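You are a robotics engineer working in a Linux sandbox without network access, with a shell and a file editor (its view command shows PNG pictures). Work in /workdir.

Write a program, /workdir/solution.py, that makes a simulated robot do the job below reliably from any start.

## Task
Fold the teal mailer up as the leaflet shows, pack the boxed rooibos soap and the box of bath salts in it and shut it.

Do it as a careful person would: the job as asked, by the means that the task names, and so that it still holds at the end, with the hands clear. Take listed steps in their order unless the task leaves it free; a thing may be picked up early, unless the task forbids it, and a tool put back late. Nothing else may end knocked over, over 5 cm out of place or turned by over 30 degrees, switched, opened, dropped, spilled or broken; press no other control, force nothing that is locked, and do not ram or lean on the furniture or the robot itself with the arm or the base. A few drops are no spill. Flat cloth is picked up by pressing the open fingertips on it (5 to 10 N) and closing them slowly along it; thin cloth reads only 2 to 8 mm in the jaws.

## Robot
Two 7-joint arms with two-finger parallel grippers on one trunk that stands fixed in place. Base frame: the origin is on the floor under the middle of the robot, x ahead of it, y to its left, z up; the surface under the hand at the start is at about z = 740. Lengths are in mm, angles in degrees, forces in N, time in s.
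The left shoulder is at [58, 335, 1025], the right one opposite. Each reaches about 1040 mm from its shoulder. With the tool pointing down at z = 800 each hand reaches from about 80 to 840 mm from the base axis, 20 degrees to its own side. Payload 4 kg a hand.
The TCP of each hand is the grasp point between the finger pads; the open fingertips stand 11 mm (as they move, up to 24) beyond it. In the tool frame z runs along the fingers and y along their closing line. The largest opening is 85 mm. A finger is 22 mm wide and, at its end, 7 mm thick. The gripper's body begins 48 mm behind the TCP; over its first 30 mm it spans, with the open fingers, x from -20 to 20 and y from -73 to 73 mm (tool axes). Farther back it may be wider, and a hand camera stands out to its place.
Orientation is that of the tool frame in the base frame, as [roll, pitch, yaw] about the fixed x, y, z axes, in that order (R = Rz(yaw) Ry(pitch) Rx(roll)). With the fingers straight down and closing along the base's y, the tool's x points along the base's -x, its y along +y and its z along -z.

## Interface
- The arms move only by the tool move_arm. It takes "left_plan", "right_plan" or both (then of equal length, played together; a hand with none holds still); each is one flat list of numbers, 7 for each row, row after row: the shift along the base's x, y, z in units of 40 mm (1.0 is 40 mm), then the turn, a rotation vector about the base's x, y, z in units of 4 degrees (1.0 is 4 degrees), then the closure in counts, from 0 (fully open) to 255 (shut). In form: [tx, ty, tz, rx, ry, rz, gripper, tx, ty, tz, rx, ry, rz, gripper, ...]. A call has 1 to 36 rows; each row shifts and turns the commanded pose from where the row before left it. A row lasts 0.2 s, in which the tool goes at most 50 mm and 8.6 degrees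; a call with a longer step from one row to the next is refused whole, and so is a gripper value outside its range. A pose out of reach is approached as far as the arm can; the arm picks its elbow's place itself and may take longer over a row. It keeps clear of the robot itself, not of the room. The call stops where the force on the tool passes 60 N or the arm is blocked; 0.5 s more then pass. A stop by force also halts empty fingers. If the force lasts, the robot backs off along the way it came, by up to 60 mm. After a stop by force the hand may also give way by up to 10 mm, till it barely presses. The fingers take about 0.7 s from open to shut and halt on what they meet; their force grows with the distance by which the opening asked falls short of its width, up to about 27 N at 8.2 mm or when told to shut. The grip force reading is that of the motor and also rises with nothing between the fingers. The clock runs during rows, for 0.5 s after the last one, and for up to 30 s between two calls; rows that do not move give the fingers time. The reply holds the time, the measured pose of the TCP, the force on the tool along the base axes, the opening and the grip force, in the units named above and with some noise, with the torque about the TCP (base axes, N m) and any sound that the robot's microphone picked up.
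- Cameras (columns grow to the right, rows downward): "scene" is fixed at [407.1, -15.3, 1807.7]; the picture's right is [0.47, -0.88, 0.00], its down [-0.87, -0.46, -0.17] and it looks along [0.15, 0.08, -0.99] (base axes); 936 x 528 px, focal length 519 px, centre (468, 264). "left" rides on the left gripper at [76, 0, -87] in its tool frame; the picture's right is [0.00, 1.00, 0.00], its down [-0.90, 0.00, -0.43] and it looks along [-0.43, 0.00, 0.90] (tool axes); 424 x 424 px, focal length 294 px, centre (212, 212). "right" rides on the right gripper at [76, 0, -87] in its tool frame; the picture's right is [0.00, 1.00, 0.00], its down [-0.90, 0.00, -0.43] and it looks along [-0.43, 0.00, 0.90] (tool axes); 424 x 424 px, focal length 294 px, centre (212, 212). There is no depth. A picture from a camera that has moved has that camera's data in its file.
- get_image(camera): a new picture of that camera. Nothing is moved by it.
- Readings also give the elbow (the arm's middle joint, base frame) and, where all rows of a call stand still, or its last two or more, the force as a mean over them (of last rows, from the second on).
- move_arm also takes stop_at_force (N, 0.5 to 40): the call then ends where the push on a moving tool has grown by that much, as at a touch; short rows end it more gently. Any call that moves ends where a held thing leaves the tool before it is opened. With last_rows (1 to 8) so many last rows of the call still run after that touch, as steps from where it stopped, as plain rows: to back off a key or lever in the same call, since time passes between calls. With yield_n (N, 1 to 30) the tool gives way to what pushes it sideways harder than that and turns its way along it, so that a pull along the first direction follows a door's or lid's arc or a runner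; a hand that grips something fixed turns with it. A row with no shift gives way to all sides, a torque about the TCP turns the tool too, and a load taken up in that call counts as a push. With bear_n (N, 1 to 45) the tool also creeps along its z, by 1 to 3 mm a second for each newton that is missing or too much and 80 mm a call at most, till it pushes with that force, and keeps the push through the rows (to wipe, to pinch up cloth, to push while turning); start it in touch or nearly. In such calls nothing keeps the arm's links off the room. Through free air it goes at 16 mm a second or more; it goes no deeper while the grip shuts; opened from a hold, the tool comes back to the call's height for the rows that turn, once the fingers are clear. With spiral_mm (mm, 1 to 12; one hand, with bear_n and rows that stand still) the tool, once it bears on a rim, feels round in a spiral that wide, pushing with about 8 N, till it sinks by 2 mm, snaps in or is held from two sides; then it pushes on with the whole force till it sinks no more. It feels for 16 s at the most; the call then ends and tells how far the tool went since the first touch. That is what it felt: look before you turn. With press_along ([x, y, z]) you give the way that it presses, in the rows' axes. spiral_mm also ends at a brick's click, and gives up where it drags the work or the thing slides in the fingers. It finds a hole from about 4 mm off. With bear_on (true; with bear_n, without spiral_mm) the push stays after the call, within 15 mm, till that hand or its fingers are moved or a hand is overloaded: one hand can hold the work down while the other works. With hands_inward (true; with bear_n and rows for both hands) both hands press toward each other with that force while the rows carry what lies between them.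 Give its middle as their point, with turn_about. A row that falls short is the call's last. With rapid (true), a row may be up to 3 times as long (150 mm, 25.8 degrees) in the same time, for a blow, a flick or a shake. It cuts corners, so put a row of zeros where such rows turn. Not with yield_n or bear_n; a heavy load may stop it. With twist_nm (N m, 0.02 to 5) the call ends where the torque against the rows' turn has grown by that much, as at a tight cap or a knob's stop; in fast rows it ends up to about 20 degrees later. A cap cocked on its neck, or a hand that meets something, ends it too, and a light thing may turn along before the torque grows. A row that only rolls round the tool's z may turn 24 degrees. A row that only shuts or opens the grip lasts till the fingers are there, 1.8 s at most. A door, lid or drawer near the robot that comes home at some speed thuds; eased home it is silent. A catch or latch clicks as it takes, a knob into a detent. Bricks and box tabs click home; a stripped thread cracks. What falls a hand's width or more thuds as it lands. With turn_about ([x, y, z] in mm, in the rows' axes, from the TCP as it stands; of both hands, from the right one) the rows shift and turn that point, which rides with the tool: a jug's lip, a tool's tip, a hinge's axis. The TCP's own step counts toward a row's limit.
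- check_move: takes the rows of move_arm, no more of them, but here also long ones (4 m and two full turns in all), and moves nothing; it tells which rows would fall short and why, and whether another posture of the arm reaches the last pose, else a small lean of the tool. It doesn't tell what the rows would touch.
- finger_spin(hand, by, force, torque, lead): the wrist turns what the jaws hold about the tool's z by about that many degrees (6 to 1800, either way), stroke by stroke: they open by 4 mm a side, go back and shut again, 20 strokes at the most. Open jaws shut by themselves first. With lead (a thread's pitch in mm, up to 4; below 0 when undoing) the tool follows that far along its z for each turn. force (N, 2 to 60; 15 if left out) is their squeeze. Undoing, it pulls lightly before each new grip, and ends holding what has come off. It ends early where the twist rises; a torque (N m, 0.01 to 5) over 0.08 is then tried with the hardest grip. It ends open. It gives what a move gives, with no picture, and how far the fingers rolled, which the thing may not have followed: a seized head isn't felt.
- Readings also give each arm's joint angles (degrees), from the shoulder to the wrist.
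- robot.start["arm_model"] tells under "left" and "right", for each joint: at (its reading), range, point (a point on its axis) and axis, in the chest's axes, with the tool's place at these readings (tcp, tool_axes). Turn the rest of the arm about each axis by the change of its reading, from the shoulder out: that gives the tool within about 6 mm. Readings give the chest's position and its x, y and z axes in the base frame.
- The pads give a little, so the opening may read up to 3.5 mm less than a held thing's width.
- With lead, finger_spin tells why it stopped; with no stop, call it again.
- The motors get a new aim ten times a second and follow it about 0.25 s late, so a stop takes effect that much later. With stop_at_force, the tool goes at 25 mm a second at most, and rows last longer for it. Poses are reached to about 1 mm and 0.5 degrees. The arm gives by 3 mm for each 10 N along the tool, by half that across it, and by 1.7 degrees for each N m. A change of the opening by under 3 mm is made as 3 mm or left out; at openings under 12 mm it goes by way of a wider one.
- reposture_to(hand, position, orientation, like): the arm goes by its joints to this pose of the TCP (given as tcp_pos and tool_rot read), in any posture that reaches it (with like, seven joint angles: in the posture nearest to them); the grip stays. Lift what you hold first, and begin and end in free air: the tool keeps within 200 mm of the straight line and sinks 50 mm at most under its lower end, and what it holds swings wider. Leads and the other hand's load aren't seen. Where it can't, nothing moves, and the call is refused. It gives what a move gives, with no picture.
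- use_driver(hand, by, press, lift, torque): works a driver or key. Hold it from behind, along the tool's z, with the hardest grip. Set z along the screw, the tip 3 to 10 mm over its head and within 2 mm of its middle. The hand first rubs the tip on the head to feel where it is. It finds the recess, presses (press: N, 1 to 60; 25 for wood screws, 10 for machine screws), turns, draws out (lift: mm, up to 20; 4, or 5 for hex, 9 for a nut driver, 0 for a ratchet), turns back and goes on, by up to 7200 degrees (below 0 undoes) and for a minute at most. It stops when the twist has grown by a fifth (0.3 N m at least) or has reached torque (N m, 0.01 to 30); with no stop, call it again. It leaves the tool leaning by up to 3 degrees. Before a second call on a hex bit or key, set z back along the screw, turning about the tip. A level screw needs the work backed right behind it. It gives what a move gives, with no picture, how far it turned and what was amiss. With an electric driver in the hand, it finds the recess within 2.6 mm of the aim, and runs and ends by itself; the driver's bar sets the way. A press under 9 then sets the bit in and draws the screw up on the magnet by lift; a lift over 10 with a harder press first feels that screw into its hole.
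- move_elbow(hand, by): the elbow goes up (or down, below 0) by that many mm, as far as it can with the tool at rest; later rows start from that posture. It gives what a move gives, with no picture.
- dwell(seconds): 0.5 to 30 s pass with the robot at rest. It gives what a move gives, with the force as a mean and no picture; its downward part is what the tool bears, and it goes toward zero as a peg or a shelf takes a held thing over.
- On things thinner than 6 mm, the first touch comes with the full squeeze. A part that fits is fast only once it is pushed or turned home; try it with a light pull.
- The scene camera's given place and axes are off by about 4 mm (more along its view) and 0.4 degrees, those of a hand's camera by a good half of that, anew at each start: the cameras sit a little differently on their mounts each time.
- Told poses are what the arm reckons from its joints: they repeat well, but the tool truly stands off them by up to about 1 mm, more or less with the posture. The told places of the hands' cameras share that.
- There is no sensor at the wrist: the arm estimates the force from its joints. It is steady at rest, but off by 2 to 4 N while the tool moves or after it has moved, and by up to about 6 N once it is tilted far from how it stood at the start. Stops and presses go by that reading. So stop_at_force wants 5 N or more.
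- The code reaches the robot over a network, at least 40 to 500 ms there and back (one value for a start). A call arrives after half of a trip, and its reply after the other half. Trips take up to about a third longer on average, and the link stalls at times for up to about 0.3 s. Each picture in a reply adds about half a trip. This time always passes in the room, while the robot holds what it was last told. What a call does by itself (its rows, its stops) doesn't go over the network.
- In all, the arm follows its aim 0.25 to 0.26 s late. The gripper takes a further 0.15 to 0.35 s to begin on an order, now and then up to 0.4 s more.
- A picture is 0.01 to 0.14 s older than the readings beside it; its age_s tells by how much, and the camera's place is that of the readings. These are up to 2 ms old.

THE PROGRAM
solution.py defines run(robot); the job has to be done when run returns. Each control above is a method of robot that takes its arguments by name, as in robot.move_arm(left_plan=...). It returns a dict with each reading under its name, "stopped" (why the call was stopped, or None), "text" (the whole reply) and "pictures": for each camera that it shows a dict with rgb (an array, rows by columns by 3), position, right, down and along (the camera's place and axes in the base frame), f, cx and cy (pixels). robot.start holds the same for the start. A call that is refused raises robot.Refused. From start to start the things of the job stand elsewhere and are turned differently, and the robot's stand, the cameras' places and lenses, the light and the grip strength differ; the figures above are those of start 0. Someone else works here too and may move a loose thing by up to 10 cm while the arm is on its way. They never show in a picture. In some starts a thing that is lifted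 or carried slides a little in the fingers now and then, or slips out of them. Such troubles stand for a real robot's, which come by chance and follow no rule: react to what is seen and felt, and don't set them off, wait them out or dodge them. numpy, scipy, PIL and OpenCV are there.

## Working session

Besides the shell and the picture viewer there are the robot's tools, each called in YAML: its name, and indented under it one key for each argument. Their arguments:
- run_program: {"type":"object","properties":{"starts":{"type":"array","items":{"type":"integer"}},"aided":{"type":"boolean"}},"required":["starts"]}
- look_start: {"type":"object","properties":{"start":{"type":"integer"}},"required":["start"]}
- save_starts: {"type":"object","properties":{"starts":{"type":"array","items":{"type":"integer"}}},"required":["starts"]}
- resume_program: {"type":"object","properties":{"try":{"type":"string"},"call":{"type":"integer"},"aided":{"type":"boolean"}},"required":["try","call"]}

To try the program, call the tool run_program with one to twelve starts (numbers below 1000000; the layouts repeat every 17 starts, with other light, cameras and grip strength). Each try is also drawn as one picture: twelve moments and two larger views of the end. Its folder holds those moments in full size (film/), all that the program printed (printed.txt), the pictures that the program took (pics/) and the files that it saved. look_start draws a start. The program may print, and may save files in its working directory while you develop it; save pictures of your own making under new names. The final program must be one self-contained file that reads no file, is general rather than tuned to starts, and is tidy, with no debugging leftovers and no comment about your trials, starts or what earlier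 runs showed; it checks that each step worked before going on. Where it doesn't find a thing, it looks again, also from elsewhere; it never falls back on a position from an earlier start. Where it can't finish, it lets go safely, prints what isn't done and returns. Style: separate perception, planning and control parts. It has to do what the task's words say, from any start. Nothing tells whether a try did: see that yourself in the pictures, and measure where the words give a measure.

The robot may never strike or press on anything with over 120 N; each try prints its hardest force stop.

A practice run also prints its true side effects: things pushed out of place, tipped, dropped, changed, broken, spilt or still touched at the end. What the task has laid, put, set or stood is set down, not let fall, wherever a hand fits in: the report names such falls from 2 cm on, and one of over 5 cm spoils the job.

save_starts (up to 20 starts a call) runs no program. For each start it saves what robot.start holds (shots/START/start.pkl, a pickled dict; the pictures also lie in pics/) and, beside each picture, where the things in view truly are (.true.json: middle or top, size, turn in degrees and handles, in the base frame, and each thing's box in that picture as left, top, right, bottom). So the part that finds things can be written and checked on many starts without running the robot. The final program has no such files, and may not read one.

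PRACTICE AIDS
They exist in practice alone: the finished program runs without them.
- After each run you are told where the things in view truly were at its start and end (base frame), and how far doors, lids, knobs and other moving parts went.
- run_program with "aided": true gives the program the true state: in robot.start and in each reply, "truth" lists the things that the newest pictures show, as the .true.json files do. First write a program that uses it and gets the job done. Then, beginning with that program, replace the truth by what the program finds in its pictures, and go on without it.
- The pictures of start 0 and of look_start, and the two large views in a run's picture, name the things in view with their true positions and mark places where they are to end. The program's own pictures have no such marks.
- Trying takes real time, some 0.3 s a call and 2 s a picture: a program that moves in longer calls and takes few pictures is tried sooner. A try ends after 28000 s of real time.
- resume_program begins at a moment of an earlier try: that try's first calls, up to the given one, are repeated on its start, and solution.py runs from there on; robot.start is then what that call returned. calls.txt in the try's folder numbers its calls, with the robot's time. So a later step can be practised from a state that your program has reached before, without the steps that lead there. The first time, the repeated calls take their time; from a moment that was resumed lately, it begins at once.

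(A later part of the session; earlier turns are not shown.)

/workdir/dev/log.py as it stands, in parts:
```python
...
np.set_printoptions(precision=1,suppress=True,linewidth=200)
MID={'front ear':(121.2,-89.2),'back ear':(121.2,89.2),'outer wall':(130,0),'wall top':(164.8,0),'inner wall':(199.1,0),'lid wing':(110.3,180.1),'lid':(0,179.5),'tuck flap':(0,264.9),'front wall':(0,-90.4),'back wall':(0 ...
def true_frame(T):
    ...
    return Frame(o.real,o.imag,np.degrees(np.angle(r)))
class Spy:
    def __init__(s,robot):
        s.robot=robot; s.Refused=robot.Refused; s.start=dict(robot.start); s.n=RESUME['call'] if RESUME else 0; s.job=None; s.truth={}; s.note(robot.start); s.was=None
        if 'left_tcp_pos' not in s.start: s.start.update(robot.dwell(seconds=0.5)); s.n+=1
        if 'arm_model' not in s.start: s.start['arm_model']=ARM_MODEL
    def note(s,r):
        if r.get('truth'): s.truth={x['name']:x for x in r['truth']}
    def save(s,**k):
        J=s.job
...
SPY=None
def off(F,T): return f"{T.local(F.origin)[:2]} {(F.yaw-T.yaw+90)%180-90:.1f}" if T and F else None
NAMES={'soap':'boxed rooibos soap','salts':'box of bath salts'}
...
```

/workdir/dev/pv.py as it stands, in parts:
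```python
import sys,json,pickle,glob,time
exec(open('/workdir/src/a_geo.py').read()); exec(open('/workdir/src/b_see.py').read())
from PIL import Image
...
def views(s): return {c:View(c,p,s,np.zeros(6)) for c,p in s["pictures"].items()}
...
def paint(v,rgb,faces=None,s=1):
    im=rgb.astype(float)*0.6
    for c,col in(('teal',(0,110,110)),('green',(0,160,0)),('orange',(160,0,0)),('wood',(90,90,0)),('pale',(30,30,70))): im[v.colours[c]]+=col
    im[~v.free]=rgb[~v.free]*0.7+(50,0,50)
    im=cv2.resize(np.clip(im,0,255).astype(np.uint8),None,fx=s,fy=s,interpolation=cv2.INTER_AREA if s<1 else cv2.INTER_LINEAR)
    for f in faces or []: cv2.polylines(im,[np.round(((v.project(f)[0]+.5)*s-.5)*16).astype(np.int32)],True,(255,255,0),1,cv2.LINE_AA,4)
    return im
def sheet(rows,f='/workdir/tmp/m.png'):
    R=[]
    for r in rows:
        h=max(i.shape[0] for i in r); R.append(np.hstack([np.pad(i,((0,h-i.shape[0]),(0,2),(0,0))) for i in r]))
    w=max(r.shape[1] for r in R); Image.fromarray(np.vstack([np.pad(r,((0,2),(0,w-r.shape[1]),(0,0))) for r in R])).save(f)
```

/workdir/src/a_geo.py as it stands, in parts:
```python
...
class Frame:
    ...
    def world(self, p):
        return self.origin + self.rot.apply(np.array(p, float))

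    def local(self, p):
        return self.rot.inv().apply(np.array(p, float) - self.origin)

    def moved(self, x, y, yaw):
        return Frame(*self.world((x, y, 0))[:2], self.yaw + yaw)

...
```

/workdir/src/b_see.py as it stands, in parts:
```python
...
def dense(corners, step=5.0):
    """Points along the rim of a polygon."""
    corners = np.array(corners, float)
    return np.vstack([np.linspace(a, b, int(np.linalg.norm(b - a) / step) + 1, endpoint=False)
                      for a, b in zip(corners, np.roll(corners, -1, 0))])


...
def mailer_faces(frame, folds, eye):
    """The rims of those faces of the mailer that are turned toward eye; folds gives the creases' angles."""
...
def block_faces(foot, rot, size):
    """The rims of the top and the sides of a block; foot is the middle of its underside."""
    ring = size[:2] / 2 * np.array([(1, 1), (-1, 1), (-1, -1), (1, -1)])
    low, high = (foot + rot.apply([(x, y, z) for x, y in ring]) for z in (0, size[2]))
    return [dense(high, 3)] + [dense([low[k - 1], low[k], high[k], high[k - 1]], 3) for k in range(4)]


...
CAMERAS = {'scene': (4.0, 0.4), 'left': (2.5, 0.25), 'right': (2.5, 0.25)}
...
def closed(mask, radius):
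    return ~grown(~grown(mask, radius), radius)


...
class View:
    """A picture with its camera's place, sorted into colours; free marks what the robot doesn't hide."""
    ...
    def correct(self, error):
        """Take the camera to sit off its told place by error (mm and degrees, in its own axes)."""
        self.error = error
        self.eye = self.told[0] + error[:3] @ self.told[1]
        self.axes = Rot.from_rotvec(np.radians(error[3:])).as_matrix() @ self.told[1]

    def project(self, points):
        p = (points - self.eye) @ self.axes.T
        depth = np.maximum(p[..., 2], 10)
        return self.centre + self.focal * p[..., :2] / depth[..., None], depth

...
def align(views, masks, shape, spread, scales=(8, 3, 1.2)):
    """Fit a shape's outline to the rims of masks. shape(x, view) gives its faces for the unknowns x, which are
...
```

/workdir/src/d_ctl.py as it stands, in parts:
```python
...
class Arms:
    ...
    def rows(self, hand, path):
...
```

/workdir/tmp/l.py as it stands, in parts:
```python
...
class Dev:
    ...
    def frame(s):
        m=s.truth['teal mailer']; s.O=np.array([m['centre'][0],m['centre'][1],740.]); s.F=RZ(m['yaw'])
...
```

```bash
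cd /workdir && python3 - <<'E'
s=open('src/b_see.py').read()
s=s.replace('''    low, high = (foot + rot.apply([(x, y, z) for x, y in ring]) for z in (0, size[2]))
    return [dense(high, 3)] + [dense([low[k - 1], low[k], high[k], high[k - 1]], 3) for k in range(4)]
''','''    low, high = ([(x, y, z) for x, y in ring] for z in (0, size[2]))
    return [foot + rot.apply(dense(face, 3)) for face in [high] + [[low[k - 1], low[k], high[k], high[k - 1]] for k in range(4)]]
''')
open('src/b_see.py','w').write(s)
E
cat >> dev/pv.py <<'E'
RESUME=None
_s=open('/workdir/dev/log.py').read(); exec(_s[_s.index('MID='):_s.index('class Spy')])
def looks(run):
    """groups of consecutive pictures: dict(n, recs{cam}, T, frame(true), folds(true))"""
    L=[json.loads(l) for l in open(f'/workdir/runs/{run}/log.jsonl')]; G=[]
    for i,l in enumerate(L):
        if 'cam' not in l: continue
        if not G or G[-1]['n']!=l['n']-1 or l['cam'] in G[-1]['recs']: G.append(dict(recs={},T={},run=run,before=l))
        g=G[-1]; g['n']=l['n']; g['recs'][l['cam']]=l; g['T'].update({t['name']:t for t in l['truth'] or []}); g['after']=L[min(i+1,len(L)-1)]
    known={}
    for g in G:
        g['frame']=true_frame(g['T'])
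        known.update({n[12:].replace(' wall top',' top').replace(' wall','').replace('lid wing','wing').replace(' flap',''):t['now'] for n,t in g['T'].items() if 'now' in t and n.startswith('teal')})
        g['folds']={k:v for k,v in known.items() if abs(v)>.3}
    return G
def rgb_of(g,c):
    return np.array(Image.open(glob.glob(f"/workdir/runs/{g['run']}/pics/*_{c}.png") and sorted(f for f in glob.glob(f"/workdir/runs/{g['run']}/pics/*_{c}.png"))[g_index(g,c)]).convert('RGB'))
def pic_files(run):
    return sorted(f for f in glob.glob(f'/workdir/runs/{run}/pics/*.png'))
def load(g,c,err=None):
    L=[json.loads(l) for l in open(f"/workdir/runs/{g['run']}/log.jsonl") if '"cam"' in l]; F=pic_files(g['run']); F=F[len(F)-len(L):]
    l=g['recs'][c]; f=F[[x['n'] for x in L].index(l['n'])]; assert c in f,(f,c)
    j=f[:-4]+'.json'
    import os
    if not os.path.exists(j): j=sorted(glob.glob(f"/workdir/runs/{g['run']}/pics/*_{c}.json"))[0]
    p=json.load(open(j)); p['rgb']=np.array(Image.open(f).convert('RGB'))
    v=View(c,p,l['state'],np.array(l['errors'][c]) if err is None else err); v.rgb=p['rgb']; return v
def off(F,T): return f"{T.local(F.origin)[:2]} {(F.yaw-T.yaw+90)%180-90:.1f}" if T and F else None
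E
ls runs/054_start2/pics | head -30; cat > tmp/t4.py <<'E'
exec(open('/workdir/dev/pv.py').read())
run=sys.argv[1]; G={g['n']:g for g in looks(run)}; rows=[]
for n in map(int,sys.argv[2:]):
    g=G[n]; row=[]
    for c in g['recs']:
        v=load(g,c,np.array(g['after']['errors'][c])); F=g['frame']
        if c=='scene':
            im=paint(v,v.rgb,mailer_faces(F,g['folds'],v.eye),2); x,y=(v.project(F.world((0,50,0)))[0]*2).astype(int); im=im[max(0,y-250):y+250,max(0,x-280):x+280]
        else: im=paint(v,v.rgb,mailer_faces(F,g['folds'],v.eye),1.18)
        row.append(im)
    rows.append(row); print(n,g['folds'],{c:np.round(e,2) for c,e in g['after']['errors'].items()})
sheet(rows)
E
python3 tmp/t4.py 054_start2 11 67 97
```

```text
000_left.json
000_left.png
000_right.json
000_right.png
000_scene.json
000_scene.png
004_scene.json
004_scene.png
005_left.json
005_left.png
006_right.json
006_right.png
011_scene.json
011_scene.png
012_left.json
012_left.png
013_right.json
013_right.png
023_scene.json
023_scene.png
024_left.json
024_left.png
039_scene.json
039_scene.png
040_left.json
040_left.png
047_scene.json
047_scene.png
048_left.json
048_left.png
11 {} {'scene': array([ 6.2, -5. , -3.9, -0.2,  0.3,  0. ]), 'left': array([ 1.9,  0.7, -0.3,  0.1, -0. , -0.2]), 'right': array([ 0.2, -0.9,  0.6, -0. ,  0. ,  0. ])}
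67 {'left back ear': 84.1, 'right front ear': 89.5, 'right top': 90.4, 'left top': 0.5, 'left inner': 0.5, 'right inner': 89.0, 'right outer': 89.6, 'left outer': 0.8, 'left wing': -0.7, 'front': 90.5, 'right back ear': 89.5, 'back': 90.6, 'left front ear': 84.6, 'lid': -4.9, 'right wing': -1.4, 'tuck': 0.8} {'scene': array([ 6.2, -5. , -3.9, -0.2,  0.3,  0. ]), 'left': array([ 1.9,  0.7, -0.3,  0.1, -0. , -0.2]), 'right': array([ 0.2, -0.9,  0.6, -0. ,  0. ,  0. ])}
97 {'left back ear': 89.5, 'right front ear': 89.5, 'right top': 90.2, 'left top': 92.4, 'left inner': 87.0, 'right inner': 89.1, 'right outer': 89.6, 'left outer': 89.6, 'left wing': -1.1, 'front': 89.6, 'right back ear': 89.5, 'back': 89.2, 'left front ear': 89.5, 'lid': -4.8, 'right wing': -1.4, 'tuck': 0.8} {'scene': array([ 6.2, -5. , -3.9, -0.2,  0.3,  0. ]), 'left': array([ 1.9,  0.7, -0.3,  0.1, -0. , -0.2]), 'right': array([ 0.2, -0.9,  0.6, -0. ,  0. ,  0. ])}
```

View /workdir/tmp/m.png

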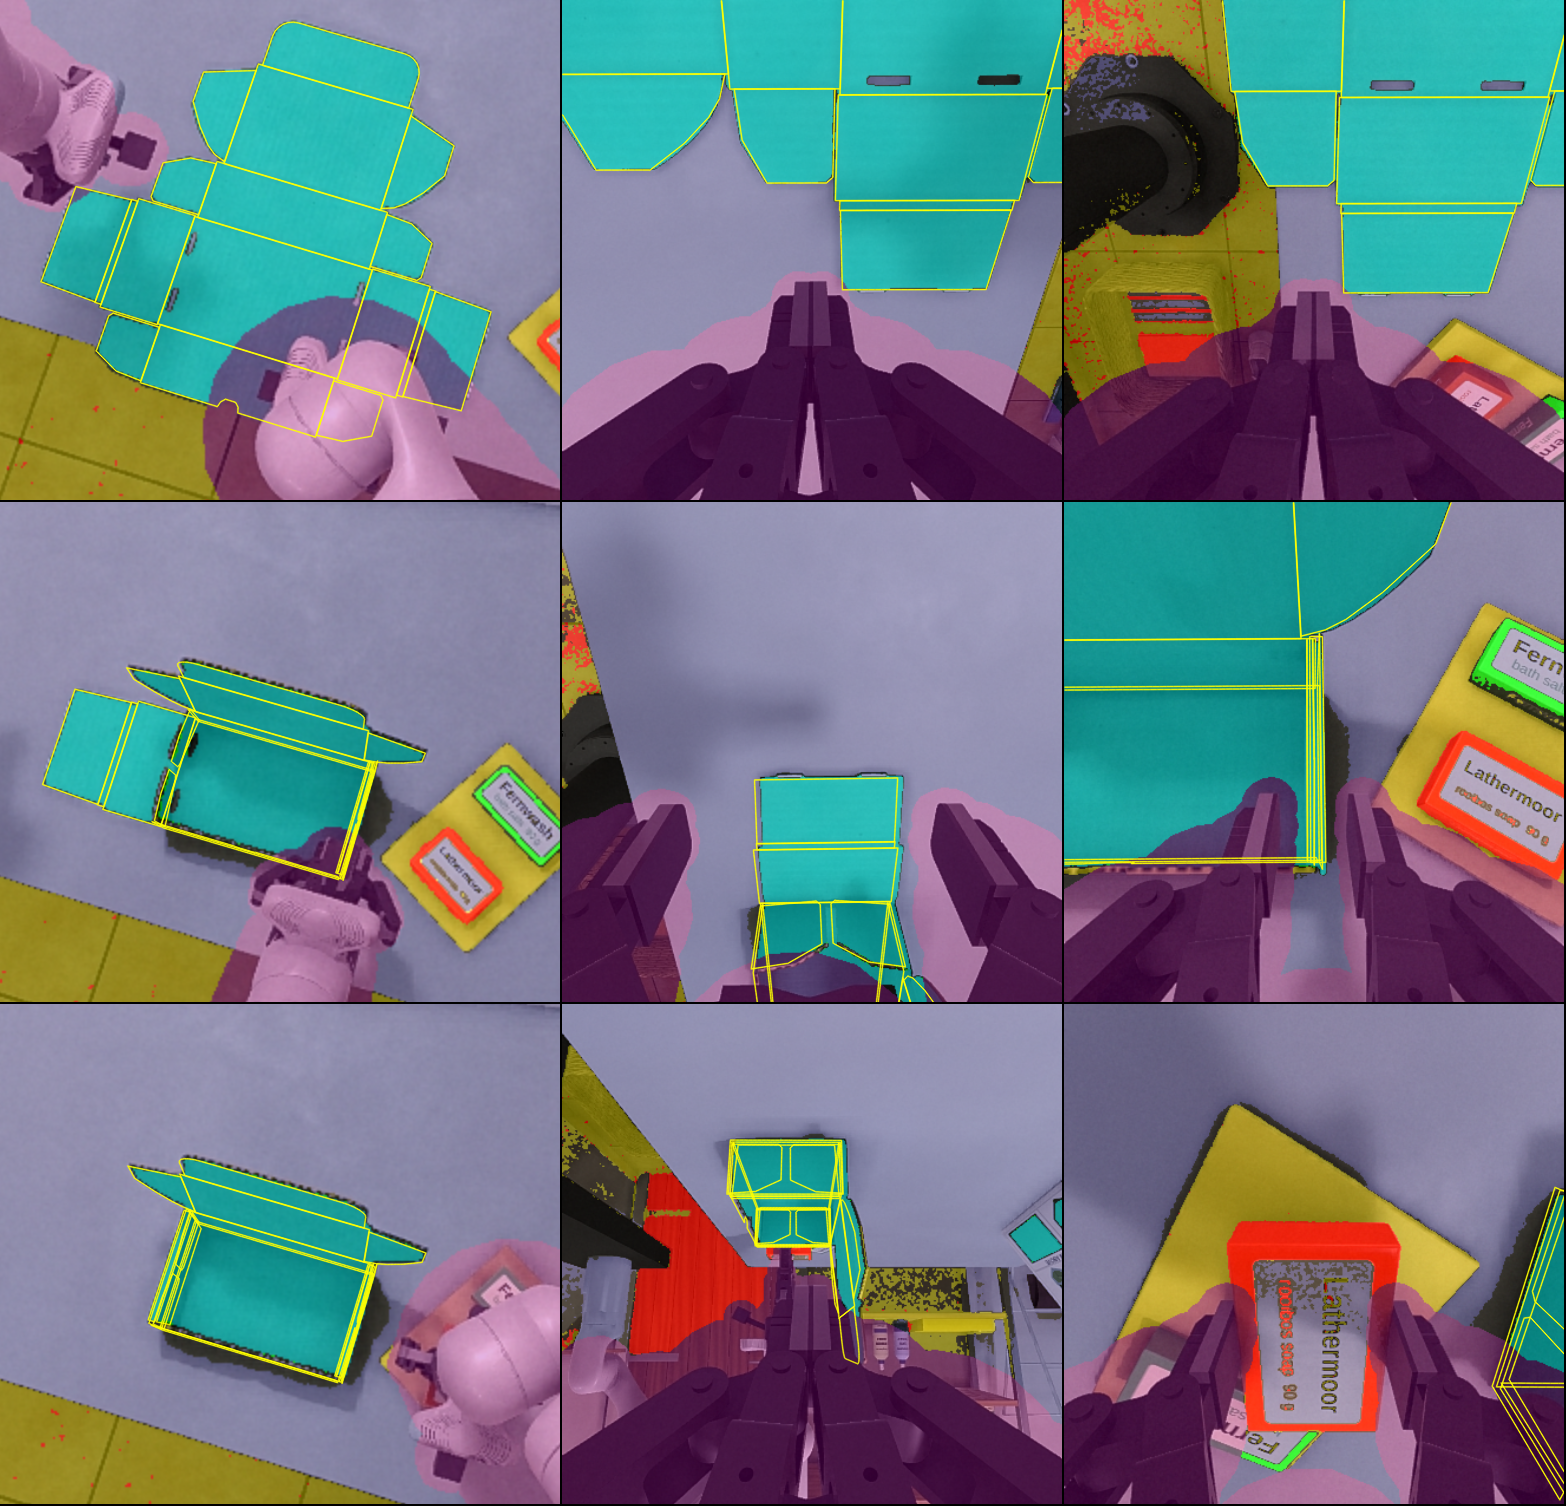

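```bash
cd /workdir && cat > tmp/t5.py <<'E'
exec(open('/workdir/dev/pv.py').read())
def fit(views, frame, folds, spread, doubt, sig):
    errors = [view.error for view in views]
    def shape(x, view):
        k = views.index(view)
        view.correct(errors[k] + x[3 + len(folds):].reshape(-1, 6)[k])
        return mailer_faces(frame.moved(*x[:3]), dict(zip(folds, x[3:3 + len(folds)] + list(folds.values()))), view.eye)
    spread = np.concatenate([spread, [sig(n,a) for n,a in folds.items()]] + [np.repeat(CAMERAS[view.camera], 3) * doubt[view.camera=='scene'] for view in views])
    x, share = align(views, [closed(view.colours['teal'], 1) for view in views], shape, spread)
    for v,e in zip(views,errors): v.correct(e)
    return frame.moved(*x[:3]), share
s4=lambda n,a:4
s1=lambda n,a:1 if a==90 or n in('lid','tuck') or 'wing' in n else 4
for run in sys.argv[1:]:
  for g in looks(run):
    if 'scene' not in g['recs'] or not g['after']['folds']: continue
    V=[load(g,c) for c in g['recs']]; F=g['frame']; F0=F.moved(2,-2,.5); folds=dict(g['after']['folds'])
    if 'lid' in folds and folds['lid']<-2: folds.update({'left wing':-1,'right wing':-1,'tuck':1})
    print(run,g['n'],' | '.join(off(fit(v,F0,folds,(5,5,2),d,s)[0],F) for v,d,s in((V[:1],(1,.05),s4),(V[:1],(1,.05),s1),(V,(.6,.05),s1),(V,(1,.05),s1),(V[1:],(.05,.05),s1))))
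E
python3 tmp/t5.py 054_start2 054_start10
```

```text
054_start2 19 [ 1.2 -0. ] 0.3 | [ 1.2 -0. ] 0.3 | [0.5 0.5] 0.2 | [0.9 0.3] 0.3 | [-3.   2.2] 0.1
054_start2 30 [0.7 0.4] 0.2 | [0.7 0.4] 0.2 | [0.8 0.6] 0.3 | [0.8 0.5] 0.3 | [ 5.5 -1. ] 0.7
054_start2 36 [0.9 0.4] 0.1 | [0.8 0.2] 0.1 | [0.6 0.7] 0.0 | [0.7 0.5] 0.1 | [0.6 2.8] 0.1
054_start2 45 [0.7 0.5] 0.0 | [0.7 0.3] 0.1 | [0.5 0.3] -0.0 | [0.7 0.3] 0.0 | [-0.2 -0.1] -0.1
054_start2 54 [2.2 2. ] 0.4 | [2.1 1.3] 0.5 | [0.8 0.7] 0.2 | [1.4 1.2] 0.3 | [-1.3  0.3] -0.1
054_start2 67 [1.8 5.1] 1.0 | [1.9 3.7] 0.6 | [1.4 2.4] 0.0 | [1.6 2.8] 0.1 | [0.3 1.4] -1.1
054_start2 79 [2.4 5.4] 1.4 | [3.5 5.2] 0.9 | [2.5 4.7] 0.4 | [2.5 4.9] 0.4 | [2.9 2.6] -0.1
054_start2 97 [1.8 6.9] 0.2 | [1.6 6.3] 0.2 | [1.1 6. ] 0.4 | [1.3 5.9] 0.4 | [-2.   6.7] 0.9
054_start2 113 [1.8 6.6] 0.3 | [1.5 6. ] 0.3 | [1.  5.8] 0.5 | [1.2 5.7] 0.4 | [-2.   6.3] 1.0
054_start10 18 [ 0.3 -0.8] 0.5 | [ 0.3 -0.8] 0.5 | [ 0.1 -0.4] 0.3 | [ 0.1 -0.5] 0.3 | [2.6 1.4] 0.2
054_start10 29 [-0.6 -1.5] 0.4 | [-0.7 -0.8] 0.4 | [-0.6 -1.9] 0.4 | [-0.6 -1.5] 0.4 | [ 5.4 -6.7] 0.3
054_start10 35 [ 0.9 -0.8] 0.6 | [ 0.8 -0.8] 0.6 | [ 0.7 -0.8] 0.5 | [ 0.7 -0.8] 0.5 | [ 1.  -1.8] 0.1
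054_start10 44 [ 0.5 -1.3] 0.6 | [ 0.6 -1.3] 0.6 | [ 0.9 -0.7] 0.5 | [ 0.7 -0.9] 0.5 | [1.8 0.5] 0.3
054_start10 53 [ 0.3 -1.7] 0.5 | [ 0.4 -1.7] 0.5 | [ 0.2 -1. ] 0.4 | [ 0.4 -1.2] 0.4 | [-0.7  0.2] 0.2
054_start10 66 [0.3 7.1] 0.5 | [0.8 1.7] 0.6 | [1.1 0.6] 0.4 | [0.8 1. ] 0.4 | [ 3.1 -0.2] 0.3
054_start10 78 [-0.1  0.8] 0.8 | [-0.8  3.1] 0.5 | [ 1.1 -0.7] 0.3 | [0.5 0.2] 0.3 | [ 1.6 -2.7] -0.1
054_start10 96 [0.4 2.2] 0.6 | [0.6 1.9] 0.7 | [0.7 0.9] 0.6 | [0.7 1.1] 0.7 | [ 3.5 -0.9] 0.2
054_start10 112 [0.3 2.7] 0.4 | [0.5 2.3] 0.6 | [0.5 1.2] 0.6 | [0.6 1.5] 0.6 | [ 3.2 -0.9] 0.3
```

```bash
cd /workdir && cat > tmp/t6.py <<'E'
exec(open('/workdir/dev/pv.py').read())
rows=[]
for run,n in (('054_start2',97),('054_start10',96)):
    g={g['n']:g for g in looks(run)}[n]; row=[]
    for c in('scene','left'):
        v=load(g,c); F=g['frame']; s=4
        im=(255*(v.rgb/255.)**0.55).astype(np.uint8); im=cv2.resize(im,None,fx=s,fy=s,interpolation=cv2.INTER_CUBIC); raw=im.copy()
        for f in mailer_faces(F,g['folds'],v.eye): cv2.polylines(im,[np.round(((v.project(f)[0]+.5)*s-.5)*16).astype(np.int32)],True,(255,255,0),1,cv2.LINE_AA,4)
        x,y=(v.project(F.world((0,0,40)))[0]*s).astype(int); w=300
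        row+=[im[max(0,y-280):y+280,x-w:x+w]] if c=='scene' else [im[max(0,y-280):y+280,x-250:x+300]]
        if c=='scene':
            row.append(raw[y-80:y+280,x-250:x+100])
            for z in(55,40,20,5): p=v.project(F.world((0,-60.5,z)))[0].round().astype(int); print(z,v.rgb[p[1],p[0]],end=' ')
            for d in(3,8,14,22): p=v.project(F.world((0,-60.5-d,0)))[0].round().astype(int); print('t',d,v.rgb[p[1],p[0]],end=' ')
            print()
    rows.append(row)
sheet(rows)
E
python3 tmp/t6.py
```

```text
55 [69 60 45] 40 [56 54 41] 20 [83 83 75] 5 [82 82 73] t 3 [80 78 71] t 8 [83 83 72] t 14 [103 102  92] t 22 [114 112 100] 
55 [78 73 58] 40 [106 101  86] 20 [34 54 50] 5 [41 56 52] t 3 [61 65 60] t 8 [72 72 66] t 14 [87 86 80] t 22 [100 100  91] 
```

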